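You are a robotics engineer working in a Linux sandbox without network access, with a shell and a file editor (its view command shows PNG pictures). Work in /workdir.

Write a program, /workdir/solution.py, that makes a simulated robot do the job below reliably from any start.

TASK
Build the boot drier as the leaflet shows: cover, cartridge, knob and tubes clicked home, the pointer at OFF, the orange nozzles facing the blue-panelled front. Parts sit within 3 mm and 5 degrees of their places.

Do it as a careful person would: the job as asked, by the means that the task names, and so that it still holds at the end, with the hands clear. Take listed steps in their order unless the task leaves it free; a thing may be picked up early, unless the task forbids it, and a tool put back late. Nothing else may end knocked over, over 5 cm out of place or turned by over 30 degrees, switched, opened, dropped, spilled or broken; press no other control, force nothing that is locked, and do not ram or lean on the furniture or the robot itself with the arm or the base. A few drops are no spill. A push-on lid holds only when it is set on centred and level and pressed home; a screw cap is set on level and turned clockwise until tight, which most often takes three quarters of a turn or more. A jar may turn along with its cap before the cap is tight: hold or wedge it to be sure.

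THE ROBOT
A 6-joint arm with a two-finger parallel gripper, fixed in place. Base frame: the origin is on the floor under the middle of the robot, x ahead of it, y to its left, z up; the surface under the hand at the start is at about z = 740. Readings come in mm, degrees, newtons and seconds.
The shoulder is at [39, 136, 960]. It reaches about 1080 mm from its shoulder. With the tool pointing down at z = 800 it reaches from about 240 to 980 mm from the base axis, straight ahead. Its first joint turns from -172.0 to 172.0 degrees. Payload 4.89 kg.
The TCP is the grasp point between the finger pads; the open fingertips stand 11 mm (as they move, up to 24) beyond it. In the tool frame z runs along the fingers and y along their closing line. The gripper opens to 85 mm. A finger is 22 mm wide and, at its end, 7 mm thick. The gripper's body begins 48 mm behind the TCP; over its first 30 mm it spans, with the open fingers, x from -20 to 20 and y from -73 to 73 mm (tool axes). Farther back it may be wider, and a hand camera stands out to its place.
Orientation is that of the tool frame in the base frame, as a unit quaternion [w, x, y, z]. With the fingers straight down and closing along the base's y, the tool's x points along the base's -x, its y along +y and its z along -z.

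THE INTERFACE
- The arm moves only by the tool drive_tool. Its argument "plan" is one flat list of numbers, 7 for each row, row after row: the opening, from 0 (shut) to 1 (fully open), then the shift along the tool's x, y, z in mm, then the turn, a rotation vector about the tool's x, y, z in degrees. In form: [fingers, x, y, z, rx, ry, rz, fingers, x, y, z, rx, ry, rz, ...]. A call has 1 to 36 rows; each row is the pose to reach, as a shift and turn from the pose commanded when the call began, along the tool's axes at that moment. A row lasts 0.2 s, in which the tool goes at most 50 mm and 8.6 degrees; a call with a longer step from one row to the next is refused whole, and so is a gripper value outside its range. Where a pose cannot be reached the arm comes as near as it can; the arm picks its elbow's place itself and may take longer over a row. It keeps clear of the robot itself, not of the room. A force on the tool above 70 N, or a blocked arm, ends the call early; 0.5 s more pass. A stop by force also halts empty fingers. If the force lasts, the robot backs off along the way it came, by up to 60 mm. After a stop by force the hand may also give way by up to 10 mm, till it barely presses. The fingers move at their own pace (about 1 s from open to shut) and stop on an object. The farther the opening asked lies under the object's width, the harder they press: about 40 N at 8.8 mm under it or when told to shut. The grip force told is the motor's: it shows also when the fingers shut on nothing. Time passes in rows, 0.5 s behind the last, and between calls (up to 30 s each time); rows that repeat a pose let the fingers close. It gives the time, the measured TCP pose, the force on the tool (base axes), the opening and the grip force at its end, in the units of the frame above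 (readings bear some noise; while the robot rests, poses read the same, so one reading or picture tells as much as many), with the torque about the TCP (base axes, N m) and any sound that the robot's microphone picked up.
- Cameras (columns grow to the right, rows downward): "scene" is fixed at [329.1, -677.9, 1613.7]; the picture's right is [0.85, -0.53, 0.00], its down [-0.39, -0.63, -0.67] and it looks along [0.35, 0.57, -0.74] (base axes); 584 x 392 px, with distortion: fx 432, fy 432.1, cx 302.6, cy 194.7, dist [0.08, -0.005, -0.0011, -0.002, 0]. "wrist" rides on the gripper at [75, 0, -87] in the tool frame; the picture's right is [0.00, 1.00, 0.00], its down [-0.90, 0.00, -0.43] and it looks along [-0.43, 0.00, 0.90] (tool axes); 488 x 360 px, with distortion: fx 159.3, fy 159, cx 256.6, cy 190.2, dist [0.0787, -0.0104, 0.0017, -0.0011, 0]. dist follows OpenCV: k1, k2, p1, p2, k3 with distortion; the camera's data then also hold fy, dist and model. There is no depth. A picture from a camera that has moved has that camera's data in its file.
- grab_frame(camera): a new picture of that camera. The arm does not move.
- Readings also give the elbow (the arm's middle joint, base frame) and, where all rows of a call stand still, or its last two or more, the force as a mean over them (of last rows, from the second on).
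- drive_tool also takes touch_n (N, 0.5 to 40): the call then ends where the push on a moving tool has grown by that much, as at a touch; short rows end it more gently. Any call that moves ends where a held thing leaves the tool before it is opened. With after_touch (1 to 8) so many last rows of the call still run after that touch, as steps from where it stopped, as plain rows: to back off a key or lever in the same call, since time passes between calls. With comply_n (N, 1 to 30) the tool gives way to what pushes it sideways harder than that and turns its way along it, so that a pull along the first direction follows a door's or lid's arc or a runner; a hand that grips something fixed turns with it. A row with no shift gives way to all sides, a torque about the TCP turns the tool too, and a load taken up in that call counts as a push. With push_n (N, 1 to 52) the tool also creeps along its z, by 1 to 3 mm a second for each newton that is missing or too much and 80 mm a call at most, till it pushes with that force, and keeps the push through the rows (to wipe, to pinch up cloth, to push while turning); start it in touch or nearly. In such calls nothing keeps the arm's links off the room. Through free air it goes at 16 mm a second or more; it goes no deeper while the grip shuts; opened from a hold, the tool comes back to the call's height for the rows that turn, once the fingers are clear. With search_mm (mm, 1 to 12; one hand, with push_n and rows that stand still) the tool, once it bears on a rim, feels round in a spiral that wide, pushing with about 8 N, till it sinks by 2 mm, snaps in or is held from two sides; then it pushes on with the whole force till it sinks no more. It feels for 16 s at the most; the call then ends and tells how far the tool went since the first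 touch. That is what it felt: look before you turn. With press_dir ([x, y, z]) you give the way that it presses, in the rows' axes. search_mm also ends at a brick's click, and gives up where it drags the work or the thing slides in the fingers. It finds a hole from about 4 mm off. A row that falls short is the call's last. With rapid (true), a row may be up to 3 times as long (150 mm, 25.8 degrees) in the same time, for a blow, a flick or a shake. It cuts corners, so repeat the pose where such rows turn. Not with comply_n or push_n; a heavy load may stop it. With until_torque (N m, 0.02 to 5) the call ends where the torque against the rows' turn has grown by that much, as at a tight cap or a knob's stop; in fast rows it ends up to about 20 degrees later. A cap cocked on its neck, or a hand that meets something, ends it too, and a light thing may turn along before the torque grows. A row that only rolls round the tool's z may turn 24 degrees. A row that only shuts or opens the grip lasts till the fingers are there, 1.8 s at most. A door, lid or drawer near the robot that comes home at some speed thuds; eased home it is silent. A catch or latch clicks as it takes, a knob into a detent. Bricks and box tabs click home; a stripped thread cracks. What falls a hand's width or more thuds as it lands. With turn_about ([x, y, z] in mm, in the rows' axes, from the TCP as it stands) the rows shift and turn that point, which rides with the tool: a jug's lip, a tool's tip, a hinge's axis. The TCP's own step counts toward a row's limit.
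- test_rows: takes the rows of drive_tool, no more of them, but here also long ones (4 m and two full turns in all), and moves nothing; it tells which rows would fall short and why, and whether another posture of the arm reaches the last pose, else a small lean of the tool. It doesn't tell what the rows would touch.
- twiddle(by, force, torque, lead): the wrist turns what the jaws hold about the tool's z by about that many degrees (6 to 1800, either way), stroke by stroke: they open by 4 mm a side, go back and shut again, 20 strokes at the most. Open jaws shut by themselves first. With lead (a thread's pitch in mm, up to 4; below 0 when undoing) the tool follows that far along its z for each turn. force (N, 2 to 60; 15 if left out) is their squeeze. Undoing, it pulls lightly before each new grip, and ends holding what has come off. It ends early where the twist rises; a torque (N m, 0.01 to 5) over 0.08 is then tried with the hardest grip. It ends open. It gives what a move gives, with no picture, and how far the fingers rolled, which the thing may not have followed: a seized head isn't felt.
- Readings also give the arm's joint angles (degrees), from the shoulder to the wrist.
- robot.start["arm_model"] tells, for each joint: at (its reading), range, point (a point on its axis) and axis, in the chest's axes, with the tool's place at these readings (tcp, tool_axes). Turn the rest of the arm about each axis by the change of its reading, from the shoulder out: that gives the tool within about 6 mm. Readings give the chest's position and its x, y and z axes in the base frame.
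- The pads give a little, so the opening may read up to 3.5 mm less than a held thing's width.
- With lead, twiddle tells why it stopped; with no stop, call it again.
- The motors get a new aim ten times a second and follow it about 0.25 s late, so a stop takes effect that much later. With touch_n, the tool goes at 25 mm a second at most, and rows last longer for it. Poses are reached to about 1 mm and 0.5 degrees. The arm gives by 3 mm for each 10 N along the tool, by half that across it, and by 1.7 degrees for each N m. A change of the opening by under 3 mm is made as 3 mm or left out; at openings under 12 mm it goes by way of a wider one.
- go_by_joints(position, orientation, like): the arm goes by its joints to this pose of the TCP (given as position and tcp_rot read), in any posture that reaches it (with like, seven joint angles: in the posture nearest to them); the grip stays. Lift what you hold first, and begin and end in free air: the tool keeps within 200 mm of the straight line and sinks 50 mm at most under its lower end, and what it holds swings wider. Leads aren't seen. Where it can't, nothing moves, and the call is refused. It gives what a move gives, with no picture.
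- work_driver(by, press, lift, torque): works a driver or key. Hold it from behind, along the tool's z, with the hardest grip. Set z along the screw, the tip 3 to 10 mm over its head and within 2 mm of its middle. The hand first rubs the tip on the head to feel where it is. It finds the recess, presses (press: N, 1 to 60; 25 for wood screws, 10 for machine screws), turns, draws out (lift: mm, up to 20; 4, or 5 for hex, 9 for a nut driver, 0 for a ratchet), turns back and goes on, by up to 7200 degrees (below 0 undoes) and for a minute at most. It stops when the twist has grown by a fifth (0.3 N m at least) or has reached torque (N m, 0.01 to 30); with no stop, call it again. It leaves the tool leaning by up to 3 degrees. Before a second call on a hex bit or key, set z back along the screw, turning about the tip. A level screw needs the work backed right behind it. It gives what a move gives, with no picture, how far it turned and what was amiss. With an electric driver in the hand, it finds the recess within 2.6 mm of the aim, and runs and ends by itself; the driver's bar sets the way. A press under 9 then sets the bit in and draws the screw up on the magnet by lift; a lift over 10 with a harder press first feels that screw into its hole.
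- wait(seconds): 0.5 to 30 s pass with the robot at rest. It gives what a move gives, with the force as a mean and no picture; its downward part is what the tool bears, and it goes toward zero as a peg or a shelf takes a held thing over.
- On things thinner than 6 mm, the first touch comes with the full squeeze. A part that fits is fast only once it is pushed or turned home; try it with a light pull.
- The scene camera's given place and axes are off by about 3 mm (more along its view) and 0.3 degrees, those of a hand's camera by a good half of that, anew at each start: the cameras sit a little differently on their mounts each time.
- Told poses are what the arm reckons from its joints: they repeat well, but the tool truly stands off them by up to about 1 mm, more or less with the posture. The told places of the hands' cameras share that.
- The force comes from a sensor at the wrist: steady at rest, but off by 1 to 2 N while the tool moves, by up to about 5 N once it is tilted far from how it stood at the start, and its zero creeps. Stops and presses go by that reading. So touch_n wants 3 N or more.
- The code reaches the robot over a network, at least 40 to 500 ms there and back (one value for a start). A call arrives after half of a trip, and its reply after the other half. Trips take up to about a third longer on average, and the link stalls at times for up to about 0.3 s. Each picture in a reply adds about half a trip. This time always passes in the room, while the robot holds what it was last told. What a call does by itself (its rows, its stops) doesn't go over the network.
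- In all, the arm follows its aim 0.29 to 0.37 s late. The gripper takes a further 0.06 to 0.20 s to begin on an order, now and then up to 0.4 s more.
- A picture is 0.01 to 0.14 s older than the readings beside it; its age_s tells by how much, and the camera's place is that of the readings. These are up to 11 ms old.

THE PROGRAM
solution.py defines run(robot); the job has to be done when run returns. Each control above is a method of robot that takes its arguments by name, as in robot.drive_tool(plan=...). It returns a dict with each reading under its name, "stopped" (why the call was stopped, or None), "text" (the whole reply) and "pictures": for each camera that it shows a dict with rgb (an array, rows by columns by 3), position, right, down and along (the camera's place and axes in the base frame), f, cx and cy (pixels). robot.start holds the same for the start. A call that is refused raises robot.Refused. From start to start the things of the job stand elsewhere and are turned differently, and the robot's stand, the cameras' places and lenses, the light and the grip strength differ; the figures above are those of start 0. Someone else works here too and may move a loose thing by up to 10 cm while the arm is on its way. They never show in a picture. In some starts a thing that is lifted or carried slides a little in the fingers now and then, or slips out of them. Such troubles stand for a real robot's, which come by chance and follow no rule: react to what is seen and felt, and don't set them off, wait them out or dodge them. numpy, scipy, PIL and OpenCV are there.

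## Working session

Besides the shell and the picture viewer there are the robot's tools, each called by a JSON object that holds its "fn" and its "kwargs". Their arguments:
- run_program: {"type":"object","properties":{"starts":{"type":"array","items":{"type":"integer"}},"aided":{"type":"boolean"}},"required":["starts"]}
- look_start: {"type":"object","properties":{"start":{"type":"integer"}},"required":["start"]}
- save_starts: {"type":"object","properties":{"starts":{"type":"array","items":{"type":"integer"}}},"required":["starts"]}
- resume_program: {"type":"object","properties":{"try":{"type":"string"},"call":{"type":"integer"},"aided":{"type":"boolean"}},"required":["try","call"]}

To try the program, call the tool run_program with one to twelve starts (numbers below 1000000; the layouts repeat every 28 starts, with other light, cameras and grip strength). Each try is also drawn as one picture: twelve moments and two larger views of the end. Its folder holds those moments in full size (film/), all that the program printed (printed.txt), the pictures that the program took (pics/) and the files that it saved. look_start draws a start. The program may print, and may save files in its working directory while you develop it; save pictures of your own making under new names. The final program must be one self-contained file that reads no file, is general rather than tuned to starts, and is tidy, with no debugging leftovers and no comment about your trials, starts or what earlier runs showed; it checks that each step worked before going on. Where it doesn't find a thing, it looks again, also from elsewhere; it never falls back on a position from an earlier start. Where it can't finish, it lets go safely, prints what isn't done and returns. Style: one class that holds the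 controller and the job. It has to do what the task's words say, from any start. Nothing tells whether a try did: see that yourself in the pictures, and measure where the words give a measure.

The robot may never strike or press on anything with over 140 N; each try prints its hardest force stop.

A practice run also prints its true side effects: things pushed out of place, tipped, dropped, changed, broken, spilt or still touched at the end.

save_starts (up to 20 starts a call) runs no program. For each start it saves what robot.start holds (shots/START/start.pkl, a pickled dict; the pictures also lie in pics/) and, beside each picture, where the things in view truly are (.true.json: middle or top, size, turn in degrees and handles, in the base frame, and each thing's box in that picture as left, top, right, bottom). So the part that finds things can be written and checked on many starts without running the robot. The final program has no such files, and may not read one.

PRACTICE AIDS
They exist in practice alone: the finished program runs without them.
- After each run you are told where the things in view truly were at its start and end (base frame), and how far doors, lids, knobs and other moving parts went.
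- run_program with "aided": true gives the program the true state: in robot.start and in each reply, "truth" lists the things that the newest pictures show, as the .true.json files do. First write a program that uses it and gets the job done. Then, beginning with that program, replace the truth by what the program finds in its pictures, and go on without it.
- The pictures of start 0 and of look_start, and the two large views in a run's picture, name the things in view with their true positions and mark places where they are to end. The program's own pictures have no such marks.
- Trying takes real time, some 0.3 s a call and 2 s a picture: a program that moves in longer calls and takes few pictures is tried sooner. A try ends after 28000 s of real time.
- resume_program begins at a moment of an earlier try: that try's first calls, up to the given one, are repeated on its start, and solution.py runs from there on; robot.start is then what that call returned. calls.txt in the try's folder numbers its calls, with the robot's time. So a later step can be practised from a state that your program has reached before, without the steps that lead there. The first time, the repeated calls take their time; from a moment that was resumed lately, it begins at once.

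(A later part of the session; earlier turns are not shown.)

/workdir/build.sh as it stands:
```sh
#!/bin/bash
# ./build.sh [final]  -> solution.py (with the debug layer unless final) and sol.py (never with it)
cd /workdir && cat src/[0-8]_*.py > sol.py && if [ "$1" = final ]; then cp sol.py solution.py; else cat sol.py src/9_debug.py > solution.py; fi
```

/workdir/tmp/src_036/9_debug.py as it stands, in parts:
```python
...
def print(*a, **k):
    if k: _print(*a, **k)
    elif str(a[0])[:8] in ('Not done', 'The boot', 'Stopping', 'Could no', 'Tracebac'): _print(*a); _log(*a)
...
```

```bash
cd /workdir && ./build.sh final && awk 'length > 120' solution.py | head; grep -n -i "debug" solution.py | head; wc -l solution.py; python3 -c "import ast;ast.parse(open('solution.py').read());print('ok')"; diff <(cat tmp/sol_036.py) solution.py | head -150
```

```text
1775 solution.py
ok
139a140
> LEANS = [0, 180] + [side * a for a in (10, 20, 30, 38, 45, 52, 60, 75, 90, 105, 120, 135, 150, 165) for side in (1, -1)]
152c153
< def grips(centres, width, reaches, spins=(0,), flat=np.eye(4), worth=0.0):
---
> def grips(centres, width, reaches, spins=(0,), flat=np.eye(4), worth=0.0, leans=LEANS):
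154d154
<     leans = [0, 10, 20, 30, 38, 45, 52, 60, 75, 90, 105, 120, 135, 150, 165]
158,159c158,163
<             for i, centre in enumerate(centres) for reach in reaches for spin in spins
<             for lean in leans + [180] + [-a for a in leans[1:]]]
---
>             for i, centre in enumerate(centres) for reach in reaches for spin in spins for lean in leans]
> 
> 
> def end_grips(length, reach, leans=(0,)):
>     """Grips from end to end of a round part, for when it lies with its side against something."""
>     return grips([Z * length / 2], length, (reach,), (0, 180), turn(X * 90), worth=15.0, leans=leans)
235c239
<                   grips([Z * 40], 32, (16, 8)) + grips([Z * 14], 28, (10, 6), worth=5.0),
---
>                   grips([Z * 40], 32, (16, 8)) + grips([Z * 14], 28, (10, 6), worth=5.0) + end_grips(46, 9),
238c242
<              grips([Z * 11], 36, (7, 2), ALL_ROUND), ROUND_RESTS, 1,
---
>              grips([Z * 11], 36, (7, 2), ALL_ROUND) + end_grips(21, 10, ALL_ROUND), ROUND_RESTS, 1,
241c245,246
<             [drum(20.5, 0, 44), drum(15, 44, 55)], grips([Z * 29, Z * 12], 41, (11,)), ROUND_RESTS, 24)
---
>             [drum(20.5, 0, 44), drum(15, 44, 55)], grips([Z * 29, Z * 12], 41, (11,)) + end_grips(55, 14),
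>             ROUND_RESTS, 24)
955a961
> CERTAIN = 0.65        # least score of a fit that overrules what was seen at its place before
1241c1247
<         """Views of a centre from stations (outwards, to the left, yaw) at a height over the table."""
---
>         """Views of a centre from stations (outwards, to the left, yaw); near the robot the hand leans inwards."""
1243c1249,1250
<         return self.look_from([frame @ hand_down((x, y, height), yaw, -8) for x, y, yaw in stations])
---
>         lean = np.interp(np.hypot(*centre[:2]), (260, 400), (25, -8))
>         return self.look_from([frame @ hand_down((x, y, height), yaw, lean) for x, y, yaw in stations])
1293,1295c1300,1302
<                 apart = (np.median(distance_to(self.part_solids(), core)) > 3
<                          and np.median(self.clutter.query(core)[0]) > 13)
<                 if self.missing(kind) > 0 and apart and seen.score > SURE and seen.merit > 0.27:
---
>                 apart = np.median(distance_to(self.part_solids(), core)) > 3
>                 least = SURE if np.median(self.clutter.query(core)[0]) > 13 else CERTAIN
>                 if self.missing(kind) > 0 and apart and seen.score > least and seen.merit > 0.27:
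1388c1395,1397
<         if seen.score > 0.65:
---
>         if seen.score > CERTAIN:
>             points = self.clutter.data
>             self.clutter = cKDTree(points[distance_to(placed(part.kind.solids, part.pose), points) > 4])
1491c1500,1503
<         """Drags a fallen part to where it has more room, with the fingertips on its top; it is then looked for anew."""
---
>         """Drags a fallen part to where it has more room, with the fingertips on its top; it is then looked for anew.
> 
>         A round part that lies on its side would roll out from under them, so it is dragged lengthways.
>         """
1497c1509,1513
<         ways = np.array([60 * turn(Z * a)[:3, 0] for a in ALL_ROUND])
---
>         if len(part.kind.symmetries) > 2 and abs(part.pose[2, 2]) < 0.3:
>             length, bearings = 110, heading(part.pose[:3, 2]) + np.array([-5, 0, 5, 175, 180, 185])
>         else:
>             length, bearings = 60, ALL_ROUND
>         ways = np.array([length * turn(Z * a)[:3, 0] for a in bearings])
1501c1517
<         efforts = np.maximum(self.effort(tools, 0, part), self.effort(shift(way) @ tools, 0, part))
---
>         efforts = np.max([self.effort(shift(share * way) @ tools, 0, part) for share in (0, 0.5, 1)], axis=0)
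```

{"fn": "run_program", "kwargs": {"starts": [124,125,126,127,128,129,130,131,132,133,134,135]}}

```text
start 124: the program ran to its end; ended at 1235 s after 439 calls; force stops 0; side effects: none; picture: runs/040_start124/film.png
truly, at the start (base frame, mm): blower unit middle [470.0, -477.0, 783.0], turned -127.0 degrees; orange boot nozzle middle [775.0, -337.0, 788.0], turned -132.0 degrees; orange boot nozzle middle [349.0, -758.0, 788.0], turned -135.0 degrees; yellow glove cap middle [421.0, -202.0, 767.0], turned 148.0 degrees; yellow glove cap middle [326.0, -857.0, 767.0], turned 36.0 degrees; air filter middle [160.0, -725.0, 751.0], turned -113.0 degrees; long tube middle [843.0, -398.0, 822.0], turned -132.0 degrees; long tube middle [414.0, -823.0, 822.0], turned -135.0 degrees; short tube middle [794.0, -453.0, 792.0], turned -132.0 degrees; short tube middle [467.0, -771.0, 792.0], turned -135.0 degrees; blue filter cover middle [642.0, -290.0, 762.0], turned -90.0 degrees; green scent cartridge middle [339.0, -654.0, 763.0], turned -128.0 degrees; timer knob middle [308.0, -612.0, 758.0], turned -135.0 degrees; filter board middle [359.0, -716.0, 752.0], turned -135.0 degrees; handle board middle [127.0, -806.0, 813.0], turned -45.0 degrees
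truly, at the end (base frame, mm): blower unit middle [469.0, -477.0, 783.0], turned -127.0 degrees; orange boot nozzle middle [560.0, -414.0, 976.0], turned -127.0 degrees; orange boot nozzle middle [433.0, -582.0, 976.0], turned -127.0 degrees; yellow glove cap middle [496.0, -358.0, 904.0], turned 4.0 degrees; yellow glove cap middle [361.0, -536.0, 904.0], turned 175.0 degrees; air filter middle [504.0, -504.0, 817.0], turned -127.0 degrees; long tube middle [573.0, -424.0, 880.0], turned -156.0 degrees; long tube middle [446.0, -592.0, 880.0], turned -124.0 degrees; short tube middle [496.0, -357.0, 850.0], turned -141.0 degrees; short tube middle [361.0, -536.0, 850.0], turned -134.0 degrees; blue filter cover middle [504.0, -504.0, 820.0], turned -127.0 degrees; green scent cartridge middle [454.0, -421.0, 829.0], turned 91.0 degrees; timer knob middle [411.0, -478.0, 816.0], turned -128.0 degrees
cartridge: the cartridge does not stand in its seat
knob: the fingers did not close on the knob
nozzle: a move was cut short (stopped in row 5: the force on the tool changed by as much as was asked; the commanded pose now lies on the row's line, as far along as the tool got)
nozzle: a move was cut short (stopped in row 5: the force on the tool changed by as much as was asked; the commanded pose now lies on the row's line, as far along as the tool got)
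nozzle: a move was cut short (stopped in row 4: the force on the tool changed by as much as was asked; the commanded pose now lies on the row's line, as far along as the tool got)
nozzle: a move was cut short (stopped in row 4: the force on the tool changed by as much as was asked; the commanded pose now lies on the row's line, as far along as the tool got)
The boot drier is built.

start 125: the program ran to its end; ended at 701 s after 291 calls; force stops 0; side effects: none; picture: runs/040_start125/film.png
truly, at the start (base frame, mm): blower unit middle [570.0, -261.0, 783.0], turned -89.0 degrees; orange boot nozzle middle [579.0, 50.0, 788.0], turned -93.0 degrees; orange boot nozzle middle [567.0, -570.0, 788.0], turned -88.0 degrees; yellow glove cap middle [718.0, -253.0, 767.0], turned -49.0 degrees; yellow glove cap middle [730.0, -424.0, 767.0], turned 3.0 degrees; air filter middle [402.0, -338.0, 751.0], turned 58.0 degrees; long tube middle [671.0, 45.0, 822.0], turned -93.0 degrees; long tube middle [659.0, -566.0, 822.0], turned -88.0 degrees; short tube middle [667.0, -29.0, 792.0], turned -93.0 degrees; short tube middle [656.0, -492.0, 792.0], turned -88.0 degrees; blue filter cover middle [438.0, 31.0, 762.0], turned -37.0 degrees; green scent cartridge middle [501.0, -498.0, 771.0], turned -88.0 degrees; timer knob middle [431.0, -501.0, 758.0], turned -88.0 degrees; filter board middle [543.0, -533.0, 752.0], turned -88.0 degrees
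truly, at the end (base frame, mm): blower unit middle [570.0, -261.0, 783.0], turned -89.0 degrees; orange boot nozzle middle [603.0, -155.0, 976.0], turned -90.0 degrees; orange boot nozzle middle [606.0, -365.0, 976.0], turned -91.0 degrees; yellow glove cap middle [518.0, -149.0, 904.0], turned 41.0 degrees; yellow glove cap middle [522.0, -373.0, 904.0], turned -26.0 degrees; air filter middle [615.0, -260.0, 817.0], turned 91.0 degrees; long tube middle [620.0, -155.0, 880.0], turned -116.0 degrees; long tube middle [623.0, -365.0, 880.0], turned -77.0 degrees; short tube middle [518.0, -149.0, 850.0], turned -59.0 degrees; short tube middle [521.0, -373.0, 850.0], turned -86.0 degrees; blue filter cover middle [615.0, -260.0, 820.0], turned -89.0 degrees; green scent cartridge middle [524.0, -225.0, 829.0], turned -66.0 degrees; timer knob middle [525.0, -297.0, 816.0], turned -90.0 degrees
The boot drier is built.

start 126: the program ran to its end; ended at 1224 s after 459 calls; force stops 1, the hardest at 70 N; side effects: none; picture: runs/040_start126/film.png
truly, at the start (base frame, mm): blower unit middle [453.0, -277.0, 783.0], turned -17.0 degrees; orange boot nozzle middle [563.0, 21.0, 788.0], turned -91.0 degrees; orange boot nozzle middle [564.0, -595.0, 788.0], turned -92.0 degrees; yellow glove cap middle [691.0, -168.0, 767.0], turned 166.0 degrees; yellow glove cap middle [801.0, -549.0, 767.0], turned 44.0 degrees; air filter middle [627.0, -688.0, 751.0], turned 147.0 degrees; long tube middle [656.0, 20.0, 822.0], turned -91.0 degrees; long tube middle [656.0, -598.0, 822.0], turned -92.0 degrees; short tube middle [655.0, -54.0, 792.0], turned -91.0 degrees; short tube middle [659.0, -524.0, 792.0], turned -92.0 degrees; blue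 filter cover middle [453.0, 4.0, 762.0], turned -42.0 degrees; green scent cartridge middle [504.0, -519.0, 771.0], turned -92.0 degrees; timer knob middle [434.0, -516.0, 758.0], turned -92.0 degrees; leaflet middle [857.0, -282.0, 873.0], turned -91.0 degrees; cover board middle [540.0, -16.0, 752.0], turned -91.0 degrees
truly, at the end (base frame, mm): blower unit middle [453.0, -277.0, 783.0], turned -17.0 degrees; orange boot nozzle middle [362.0, -214.0, 976.0], turned -17.0 degrees; orange boot nozzle middle [563.0, -274.0, 976.0], turned -15.0 degrees; yellow glove cap middle [546.0, -357.0, 904.0], turned -122.0 degrees; yellow glove cap middle [331.0, -294.0, 904.0], turned 4.0 degrees; air filter middle [466.0, -235.0, 817.0], turned 163.0 degrees; long tube middle [367.0, -198.0, 880.0], turned -128.0 degrees; long tube middle [568.0, -258.0, 880.0], turned -78.0 degrees; short tube middle [546.0, -357.0, 850.0], turned -131.0 degrees; short tube middle [331.0, -294.0, 850.0], turned -100.0 degrees; blue filter cover middle [466.0, -234.0, 820.0], turned -17.0 degrees; green scent cartridge middle [406.0, -310.0, 829.0], turned -87.0 degrees; timer knob middle [475.0, -331.0, 816.0], turned -15.0 degrees
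filter: the filter is not where it seemed to be
filter: there was no room to take the filter
filter: there was no room to take the filter
The boot drier is built.

start 127: the program ran to its end; ended at 1006 s after 417 calls; force stops 0; side effects: none; picture: runs/040_start127/film.png
truly, at the start (base frame, mm): blower unit middle [607.0, -144.0, 783.0], turned -87.0 degrees; orange boot nozzle middle [585.0, 177.0, 788.0], turned -88.0 degrees; orange boot nozzle middle [610.0, -484.0, 788.0], turned -93.0 degrees; yellow glove cap middle [779.0, 165.0, 767.0], turned 169.0 degrees; yellow glove cap middle [351.0, -131.0, 767.0], turned 128.0 degrees; air filter middle [802.0, -450.0, 751.0], turned -89.0 degrees; long tube middle [677.0, 180.0, 822.0], turned -88.0 degrees; long tube middle [703.0, -489.0, 822.0], turned -93.0 degrees; short tube middle [680.0, 106.0, 792.0], turned -88.0 degrees; short tube middle [707.0, -415.0, 792.0], turned -93.0 degrees; blue filter cover middle [463.0, 135.0, 762.0], turned -88.0 degrees; green scent cartridge middle [552.0, -407.0, 771.0], turned -93.0 degrees; timer knob middle [482.0, -403.0, 758.0], turned -93.0 degrees; filter board middle [590.0, -446.0, 752.0], turned -93.0 degrees; handle board middle [510.0, -630.0, 813.0], turned 0.0 degrees; long green panel middle [510.0, -670.0, 769.0], turned 0.0 degrees
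truly, at the end (base frame, mm): blower unit middle [606.0, -143.0, 783.0], turned -86.0 degrees; orange boot nozzle middle [647.0, -246.0, 976.0], turned -85.0 degrees; orange boot nozzle middle [634.0, -36.0, 976.0], turned -86.0 degrees; yellow glove cap middle [563.0, -257.0, 904.0], turned -76.0 degrees; yellow glove cap middle [548.0, -34.0, 904.0], turned -75.0 degrees; air filter middle [651.0, -140.0, 817.0], turned -86.0 degrees; long tube middle [651.0, -35.0, 880.0], turned -116.0 degrees; long tube middle [664.0, -244.0, 880.0], turned -85.0 degrees; short tube middle [548.0, -34.0, 850.0], turned -66.0 degrees; short tube middle [563.0, -258.0, 850.0], turned -97.0 degrees; blue filter cover middle [650.0, -140.0, 820.0], turned -86.0 degrees; green scent cartridge middle [558.0, -110.0, 829.0], turned -75.0 degrees; timer knob middle [563.0, -181.0, 816.0], turned -86.0 degrees
nozzle: the nozzle slipped out of the fingers
The boot drier is built.

start 128: the program ran to its end; ended at 1955 s after 750 calls; force stops 0; side effects: none; picture: runs/040_start128/film.png
truly, at the start (base frame, mm): blower unit middle [576.0, -206.0, 783.0], turned 6.0 degrees; orange boot nozzle middle [633.0, 39.0, 788.0], turned -90.0 degrees; orange boot nozzle middle [623.0, -495.0, 788.0], turned -71.0 degrees; yellow glove cap middle [752.0, 139.0, 767.0], turned 163.0 degrees; yellow glove cap middle [839.0, -551.0, 767.0], turned -36.0 degrees; air filter middle [563.0, -639.0, 751.0], turned -155.0 degrees; long tube middle [725.0, 39.0, 822.0], turned -90.0 degrees; long tube middle [710.0, -465.0, 822.0], turned -71.0 degrees; short tube middle [725.0, -35.0, 792.0], turned -90.0 degrees; short tube middle [686.0, -395.0, 792.0], turned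 -71.0 degrees; blue filter cover middle [510.0, 2.0, 762.0], turned -90.0 degrees; green scent cartridge middle [555.0, -431.0, 763.0], turned -14.0 degrees; timer knob middle [495.0, -466.0, 758.0], turned 127.0 degrees; blue side brush middle [550.0, 259.0, 773.0], turned -90.0 degrees; blue side brush middle [550.0, 171.0, 773.0], turned -90.0 degrees; side brush board middle [550.0, 215.0, 755.0], turned -90.0 degrees
truly, at the end (base frame, mm): blower unit middle [576.0, -206.0, 783.0], turned 6.0 degrees; orange boot nozzle middle [675.0, -160.0, 976.0], turned 5.0 degrees; orange boot nozzle middle [467.0, -183.0, 976.0], turned 5.0 degrees; yellow glove cap middle [470.0, -268.0, 904.0], turned -127.0 degrees; yellow glove cap middle [912.0, -588.0, 767.0], turned -38.0 degrees; air filter middle [570.0, -162.0, 817.0], turned -174.0 degrees; long tube middle [466.0, -166.0, 880.0], turned -118.0 degrees; long tube middle [674.0, -143.0, 880.0], turned -55.0 degrees; short tube middle [692.0, -244.0, 850.0], turned -148.0 degrees; short tube middle [470.0, -268.0, 850.0], turned 131.0 degrees; blue filter cover middle [571.0, -162.0, 820.0], turned -174.0 degrees; green scent cartridge middle [545.0, -255.0, 829.0], turned -126.0 degrees; timer knob middle [616.0, -247.0, 816.0], turned 6.0 degrees
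nozzle: the nozzle slipped out of the fingers
cap: the cap is not where it seemed to be
cap: there was no room to take the cap
cap: there was no room to take the cap
cap: there was no room to take the cap
cap: there was no room to take the cap
cap: there was no room to take the cap
cap: there was no room to take the cap
cap: there was no room to take the cap
cap: there was no room to take the cap
cap: there was no room to take the cap
cap: there was no room to take the cap
cap: there was no room to take the cap
cap: there was no room to take the cap
cap: there was no room to take the cap
cap: there was no room to take the cap
cap: there was no room to take the cap
cap: there was no room to take the cap
Stopping: the cap could not be fitted
Not done: cap

start 129: the program ran to its end; ended at 723 s after 305 calls; force stops 0; side effects: none; picture: runs/040_start129/film.png
truly, at the start (base frame, mm): blower unit middle [566.0, -250.0, 783.0], turned -90.0 degrees; orange boot nozzle middle [625.0, 31.0, 788.0], turned -87.0 degrees; orange boot nozzle middle [523.0, -567.0, 788.0], turned -87.0 degrees; yellow glove cap middle [731.0, 146.0, 767.0], turned 160.0 degrees; yellow glove cap middle [713.0, -304.0, 767.0], turned 151.0 degrees; air filter middle [544.0, -488.0, 759.0], turned 122.0 degrees; long tube middle [718.0, 35.0, 822.0], turned -87.0 degrees; long tube middle [615.0, -562.0, 822.0], turned -87.0 degrees; short tube middle [721.0, -38.0, 792.0], turned -87.0 degrees; short tube middle [612.0, -488.0, 792.0], turned -87.0 degrees; blue filter cover middle [515.0, -28.0, 762.0], turned -130.0 degrees; green scent cartridge middle [457.0, -496.0, 771.0], turned -87.0 degrees; timer knob middle [387.0, -499.0, 758.0], turned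 -87.0 degrees; handle board middle [510.0, -730.0, 813.0], turned 0.0 degrees; filter board middle [499.0, -531.0, 752.0], turned -87.0 degrees; long green panel middle [510.0, -770.0, 769.0], turned 0.0 degrees
truly, at the end (base frame, mm): blower unit middle [565.0, -250.0, 783.0], turned -90.0 degrees; orange boot nozzle middle [600.0, -145.0, 976.0], turned -90.0 degrees; orange boot nozzle middle [600.0, -355.0, 976.0], turned -90.0 degrees; yellow glove cap middle [515.0, -362.0, 904.0], turned -93.0 degrees; yellow glove cap middle [514.0, -138.0, 904.0], turned 78.0 degrees; air filter middle [610.0, -249.0, 817.0], turned 90.0 degrees; long tube middle [617.0, -145.0, 880.0], turned -96.0 degrees; long tube middle [617.0, -355.0, 880.0], turned -75.0 degrees; short tube middle [515.0, -138.0, 850.0], turned -27.0 degrees; short tube middle [515.0, -362.0, 850.0], turned -97.0 degrees; blue filter cover middle [610.0, -250.0, 820.0], turned -90.0 degrees; green scent cartridge middle [520.0, -214.0, 829.0], turned -78.0 degrees; timer knob middle [520.0, -286.0, 816.0], turned -92.0 degrees
The boot drier is built.

start 130: the program ran to its end; ended at 801 s after 286 calls; force stops 0; side effects: none; picture: runs/040_start130/film.png
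truly, at the start (base frame, mm): blower unit middle [566.0, -250.0, 783.0], turned -90.0 degrees; orange boot nozzle middle [585.0, 37.0, 788.0], turned -91.0 degrees; orange boot nozzle middle [633.0, -539.0, 788.0], turned -90.0 degrees; yellow glove cap middle [703.0, -264.0, 767.0], turned 103.0 degrees; yellow glove cap middle [380.0, -510.0, 767.0], turned 143.0 degrees; air filter middle [400.0, -234.0, 751.0], turned 140.0 degrees; long tube middle [677.0, 35.0, 822.0], turned -91.0 degrees; long tube middle [725.0, -539.0, 822.0], turned -90.0 degrees; short tube middle [676.0, -39.0, 792.0], turned -91.0 degrees; short tube middle [725.0, -465.0, 792.0], turned -90.0 degrees; blue filter cover middle [478.0, -9.0, 762.0], turned 58.0 degrees; green scent cartridge middle [570.0, -465.0, 771.0], turned -90.0 degrees; timer knob middle [509.0, -484.0, 758.0], turned 166.0 degrees; blue side brush middle [550.0, 171.0, 773.0], turned -90.0 degrees; cover board middle [562.0, 0.0, 752.0], turned -91.0 degrees; blue side brush middle [550.0, 259.0, 773.0], turned -90.0 degrees
truly, at the end (base frame, mm): blower unit middle [569.0, -247.0, 783.0], turned -91.0 degrees; orange boot nozzle middle [604.0, -142.0, 976.0], turned -89.0 degrees; orange boot nozzle middle [603.0, -351.0, 976.0], turned -91.0 degrees; yellow glove cap middle [520.0, -134.0, 904.0], turned -172.0 degrees; yellow glove cap middle [518.0, -358.0, 904.0], turned 118.0 degrees; air filter middle [614.0, -247.0, 817.0], turned 89.0 degrees; long tube middle [622.0, -142.0, 880.0], turned -110.0 degrees; long tube middle [620.0, -352.0, 880.0], turned -93.0 degrees; short tube middle [520.0, -134.0, 850.0], turned -109.0 degrees; short tube middle [517.0, -358.0, 850.0], turned -91.0 degrees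; blue filter cover middle [614.0, -247.0, 820.0], turned 89.0 degrees; green scent cartridge middle [524.0, -210.0, 829.0], turned -76.0 degrees; timer knob middle [523.0, -282.0, 816.0], turned -90.0 degrees
The boot drier is built.

start 131: the program ran to its end; ended at 799 s after 292 calls; force stops 0; side effects: none; picture: runs/040_start131/film.png
truly, at the start (base frame, mm): blower unit middle [599.0, 47.0, 783.0], turned -97.0 degrees; orange boot nozzle middle [720.0, 363.0, 788.0], turned -94.0 degrees; orange boot nozzle middle [697.0, -282.0, 788.0], turned -98.0 degrees; yellow glove cap middle [784.0, 100.0, 767.0], turned 46.0 degrees; yellow glove cap middle [913.0, -245.0, 767.0], turned 118.0 degrees; air filter middle [808.0, -88.0, 751.0], turned -100.0 degrees; long tube middle [812.0, 357.0, 822.0], turned -94.0 degrees; long tube middle [789.0, -294.0, 822.0], turned -98.0 degrees; short tube middle [807.0, 283.0, 792.0], turned -94.0 degrees; short tube middle [798.0, -221.0, 792.0], turned -98.0 degrees; blue filter cover middle [595.0, 334.0, 762.0], turned -94.0 degrees; green scent cartridge middle [658.0, -190.0, 763.0], turned 8.0 degrees; timer knob middle [575.0, -191.0, 758.0], turned -98.0 degrees; cover board middle [695.0, 327.0, 752.0], turned -94.0 degrees; blue side brush middle [650.0, 471.0, 773.0], turned -90.0 degrees
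truly, at the end (base frame, mm): blower unit middle [603.0, 49.0, 783.0], turned -95.0 degrees; orange boot nozzle middle [646.0, 151.0, 976.0], turned -97.0 degrees; orange boot nozzle middle [627.0, -59.0, 976.0], turned -96.0 degrees; yellow glove cap middle [563.0, 166.0, 904.0], turned -153.0 degrees; yellow glove cap middle [542.0, -58.0, 904.0], turned 98.0 degrees; air filter middle [647.0, 45.0, 817.0], turned -96.0 degrees; long tube middle [664.0, 149.0, 880.0], turned -111.0 degrees; long tube middle [644.0, -60.0, 880.0], turned -81.0 degrees; short tube middle [563.0, 165.0, 850.0], turned -150.0 degrees; short tube middle [542.0, -58.0, 850.0], turned -130.0 degrees; blue filter cover middle [647.0, 45.0, 820.0], turned -95.0 degrees; green scent cartridge middle [561.0, 89.0, 829.0], turned 65.0 degrees; timer knob middle [554.0, 18.0, 816.0], turned -98.0 degrees
The boot drier is built.

start 132: the program ran to its end; ended at 1549 s after 552 calls; force stops 0; side effects: none; picture: runs/040_start132/film.png
truly, at the start (base frame, mm): blower unit middle [716.0, -290.0, 783.0], turned -93.0 degrees; orange boot nozzle middle [611.0, -1.0, 788.0], turned -93.0 degrees; orange boot nozzle middle [623.0, -581.0, 788.0], turned -94.0 degrees; yellow glove cap middle [460.0, -358.0, 767.0], turned -25.0 degrees; yellow glove cap middle [665.0, -485.0, 775.0], turned -104.0 degrees; air filter middle [866.0, -612.0, 751.0], turned 66.0 degrees; long tube middle [704.0, -5.0, 822.0], turned -93.0 degrees; long tube middle [715.0, -586.0, 822.0], turned -94.0 degrees; short tube middle [700.0, -79.0, 792.0], turned -93.0 degrees; short tube middle [719.0, -513.0, 792.0], turned -94.0 degrees; blue filter cover middle [487.0, -32.0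, 762.0], turned -93.0 degrees; green scent cartridge middle [579.0, -507.0, 763.0], turned -86.0 degrees; timer knob middle [495.0, -498.0, 758.0], turned -94.0 degrees; filter board middle [602.0, -542.0, 752.0], turned -94.0 degrees
truly, at the end (base frame, mm): blower unit middle [717.0, -289.0, 783.0], turned -92.0 degrees; orange boot nozzle middle [755.0, -185.0, 976.0], turned -91.0 degrees; orange boot nozzle middle [747.0, -395.0, 976.0], turned -92.0 degrees; yellow glove cap middle [670.0, -175.0, 904.0], turned -17.0 degrees; yellow glove cap middle [662.0, -399.0, 904.0], turned -168.0 degrees; air filter middle [761.0, -291.0, 817.0], turned 88.0 degrees; long tube middle [772.0, -186.0, 880.0], turned -112.0 degrees; long tube middle [764.0, -396.0, 880.0], turned -75.0 degrees; short tube middle [670.0, -175.0, 850.0], turned -89.0 degrees; short tube middle [662.0, -399.0, 850.0], turned -94.0 degrees; blue filter cover middle [761.0, -290.0, 820.0], turned -92.0 degrees; green scent cartridge middle [672.0, -251.0, 829.0], turned -95.0 degrees; timer knob middle [670.0, -323.0, 816.0], turned -92.0 degrees
filter: there was no room to take the filter
filter: there was no room to take the filter
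filter: there was no room to take the filter
filter: there was no room to take the filter
filter: there was no room to take the filter
filter: there was no room to take the filter
filter: there was no room to take the filter
filter: there was no room to take the filter
The boot drier is built.

start 133: the program ran to its end; ended at 1025 s after 449 calls; force stops 0; side effects: none; picture: runs/040_start133/film.png
truly, at the start (base frame, mm): blower unit middle [581.0, -191.0, 783.0], turned -95.0 degrees; orange boot nozzle middle [597.0, 111.0, 788.0], turned -94.0 degrees; orange boot nozzle middle [638.0, -532.0, 788.0], turned -88.0 degrees; yellow glove cap middle [733.0, -61.0, 767.0], turned 85.0 degrees; yellow glove cap middle [737.0, -166.0, 767.0], turned -97.0 degrees; air filter middle [426.0, -359.0, 751.0], turned 71.0 degrees; long tube middle [689.0, 105.0, 822.0], turned -94.0 degrees; long tube middle [730.0, -529.0, 822.0], turned -88.0 degrees; short tube middle [684.0, 31.0, 792.0], turned -94.0 degrees; short tube middle [728.0, -455.0, 792.0], turned -88.0 degrees; blue filter cover middle [472.0, 82.0, 762.0], turned -94.0 degrees; green scent cartridge middle [586.0, -456.0, 763.0], turned -115.0 degrees; timer knob middle [503.0, -462.0, 758.0], turned -88.0 degrees
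truly, at the end (base frame, mm): blower unit middle [581.0, -191.0, 783.0], turned -95.0 degrees; orange boot nozzle middle [623.0, -90.0, 976.0], turned -95.0 degrees; orange boot nozzle middle [606.0, -299.0, 976.0], turned -95.0 degrees; yellow glove cap middle [539.0, -75.0, 904.0], turned -135.0 degrees; yellow glove cap middle [521.0, -298.0, 904.0], turned 106.0 degrees; air filter middle [625.0, -194.0, 817.0], turned 85.0 degrees; long tube middle [640.0, -91.0, 880.0], turned -111.0 degrees; long tube middle [623.0, -300.0, 880.0], turned -86.0 degrees; short tube middle [539.0, -76.0, 850.0], turned -154.0 degrees; short tube middle [521.0, -299.0, 850.0], turned -5.0 degrees; blue filter cover middle [625.0, -195.0, 820.0], turned -94.0 degrees; green scent cartridge middle [538.0, -152.0, 829.0], turned 131.0 degrees; timer knob middle [532.0, -224.0, 816.0], turned -95.0 degrees
knob: the knob slipped out of the fingers
The boot drier is built.

start 134: the program ran to its end; ended at 1288 s after 449 calls; force stops 0; side effects: none; picture: runs/040_start134/film.png
truly, at the start (base frame, mm): blower unit middle [526.0, 525.0, 783.0], turned -41.0 degrees; orange boot nozzle middle [307.0, 770.0, 788.0], turned -44.0 degrees; orange boot nozzle middle [758.0, 349.0, 788.0], turned -45.0 degrees; yellow glove cap middle [260.0, 515.0, 767.0], turned 31.0 degrees; yellow glove cap middle [618.0, 640.0, 767.0], turned 123.0 degrees; air filter middle [623.0, 144.0, 751.0], turned 14.0 degrees; long tube middle [372.0, 836.0, 822.0], turned -44.0 degrees; long tube middle [823.0, 414.0, 822.0], turned -45.0 degrees; short tube middle [425.0, 784.0, 792.0], turned -44.0 degrees; short tube middle [771.0, 467.0, 792.0], turned -45.0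 degrees; blue filter cover middle [254.0, 667.0, 762.0], turned 175.0 degrees; green scent cartridge middle [651.0, 347.0, 763.0], turned 172.0 degrees; timer knob middle [612.0, 308.0, 758.0], turned -45.0 degrees; cover board middle [318.0, 728.0, 752.0], turned -44.0 degrees; blue side brush middle [197.0, 793.0, 773.0], turned -45.0 degrees
truly, at the end (base frame, mm): blower unit middle [525.0, 525.0, 783.0], turned -41.0 degrees; orange boot nozzle middle [627.0, 483.0, 976.0], turned -43.0 degrees; orange boot nozzle middle [468.0, 619.0, 976.0], turned -40.0 degrees; yellow glove cap middle [407.0, 560.0, 904.0], turned -43.0 degrees; yellow glove cap middle [578.0, 414.0, 904.0], turned -138.0 degrees; air filter middle [555.0, 559.0, 817.0], turned 139.0 degrees; long tube middle [479.0, 632.0, 880.0], turned -56.0 degrees; long tube middle [639.0, 495.0, 880.0], turned -29.0 degrees; short tube middle [408.0, 560.0, 850.0], turned -22.0 degrees; short tube middle [577.0, 414.0, 850.0], turned -43.0 degrees; blue filter cover middle [554.0, 559.0, 820.0], turned 139.0 degrees; green scent cartridge middle [468.0, 514.0, 829.0], turned 173.0 degrees; timer knob middle [523.0, 467.0, 816.0], turned -42.0 degrees
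filter: the filter slipped out of the fingers
nozzle: the nozzle slipped out of the fingers
The boot drier is built.

start 135: the program ran to its end; ended at 704 s after 274 calls; force stops 0; side effects: none; picture: runs/040_start135/film.png
truly, at the start (base frame, mm): blower unit middle [473.0, -346.0, 783.0], turned -87.0 degrees; orange boot nozzle middle [555.0, -60.0, 788.0], turned -91.0 degrees; orange boot nozzle middle [610.0, -645.0, 788.0], turned -83.0 degrees; yellow glove cap middle [660.0, -414.0, 767.0], turned -137.0 degrees; yellow glove cap middle [591.0, -553.0, 775.0], turned 12.0 degrees; air filter middle [424.0, -689.0, 756.0], turned 43.0 degrees; long tube middle [647.0, -62.0, 822.0], turned -91.0 degrees; long tube middle [701.0, -634.0, 822.0], turned -83.0 degrees; short tube middle [645.0, -136.0, 792.0], turned -91.0 degrees; short tube middle [693.0, -560.0, 792.0], turned -83.0 degrees; blue filter cover middle [431.0, -95.0, 762.0], turned -91.0 degrees; green scent cartridge middle [539.0, -578.0, 771.0], turned -83.0 degrees; timer knob middle [450.0, -584.0, 758.0], turned -137.0 degrees
truly, at the end (base frame, mm): blower unit middle [473.0, -346.0, 783.0], turned -87.0 degrees; orange boot nozzle middle [502.0, -240.0, 976.0], turned -87.0 degrees; orange boot nozzle middle [513.0, -449.0, 976.0], turned -87.0 degrees; yellow glove cap middle [416.0, -236.0, 904.0], turned -1.0 degrees; yellow glove cap middle [428.0, -461.0, 904.0], turned 157.0 degrees; air filter middle [517.0, -343.0, 817.0], turned 93.0 degrees; long tube middle [519.0, -238.0, 880.0], turned -114.0 degrees; long tube middle [530.0, -448.0, 880.0], turned -77.0 degrees; short tube middle [417.0, -237.0, 850.0], turned -162.0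 degrees; short tube middle [428.0, -460.0, 850.0], turned -66.0 degrees; blue filter cover middle [517.0, -344.0, 820.0], turned -87.0 degrees; green scent cartridge middle [426.0, -312.0, 829.0], turned -81.0 degrees; timer knob middle [429.0, -384.0, 816.0], turned -87.0 degrees
The boot drier is built.
```

```bash
cd /workdir && cp solution.py tmp/sol_040.py && rm -rf tmp/src_040 && cp -r src tmp/src_040 && ls runs/040_start128 && cat runs/040_start128/printed.txt | head -30 && wc -l runs/040_start128/calls.txt && ls runs/040_start128/pics | wc -l
```

```text
calls.txt
film
film.png
pics
printed.txt
solution.py
nozzle: the nozzle slipped out of the fingers
cap: the cap is not where it seemed to be
cap: there was no room to take the cap
cap: there was no room to take the cap
cap: there was no room to take the cap
cap: there was no room to take the cap
cap: there was no room to take the cap
cap: there was no room to take the cap
cap: there was no room to take the cap
cap: there was no room to take the cap
cap: there was no room to take the cap
cap: there was no room to take the cap
cap: there was no room to take the cap
cap: there was no room to take the cap
cap: there was no room to take the cap
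cap: there was no room to take the cap
cap: there was no room to take the cap
cap: there was no room to take the cap
Stopping: the cap could not be fitted
Not done: cap
750 runs/040_start128/calls.txt
366
```

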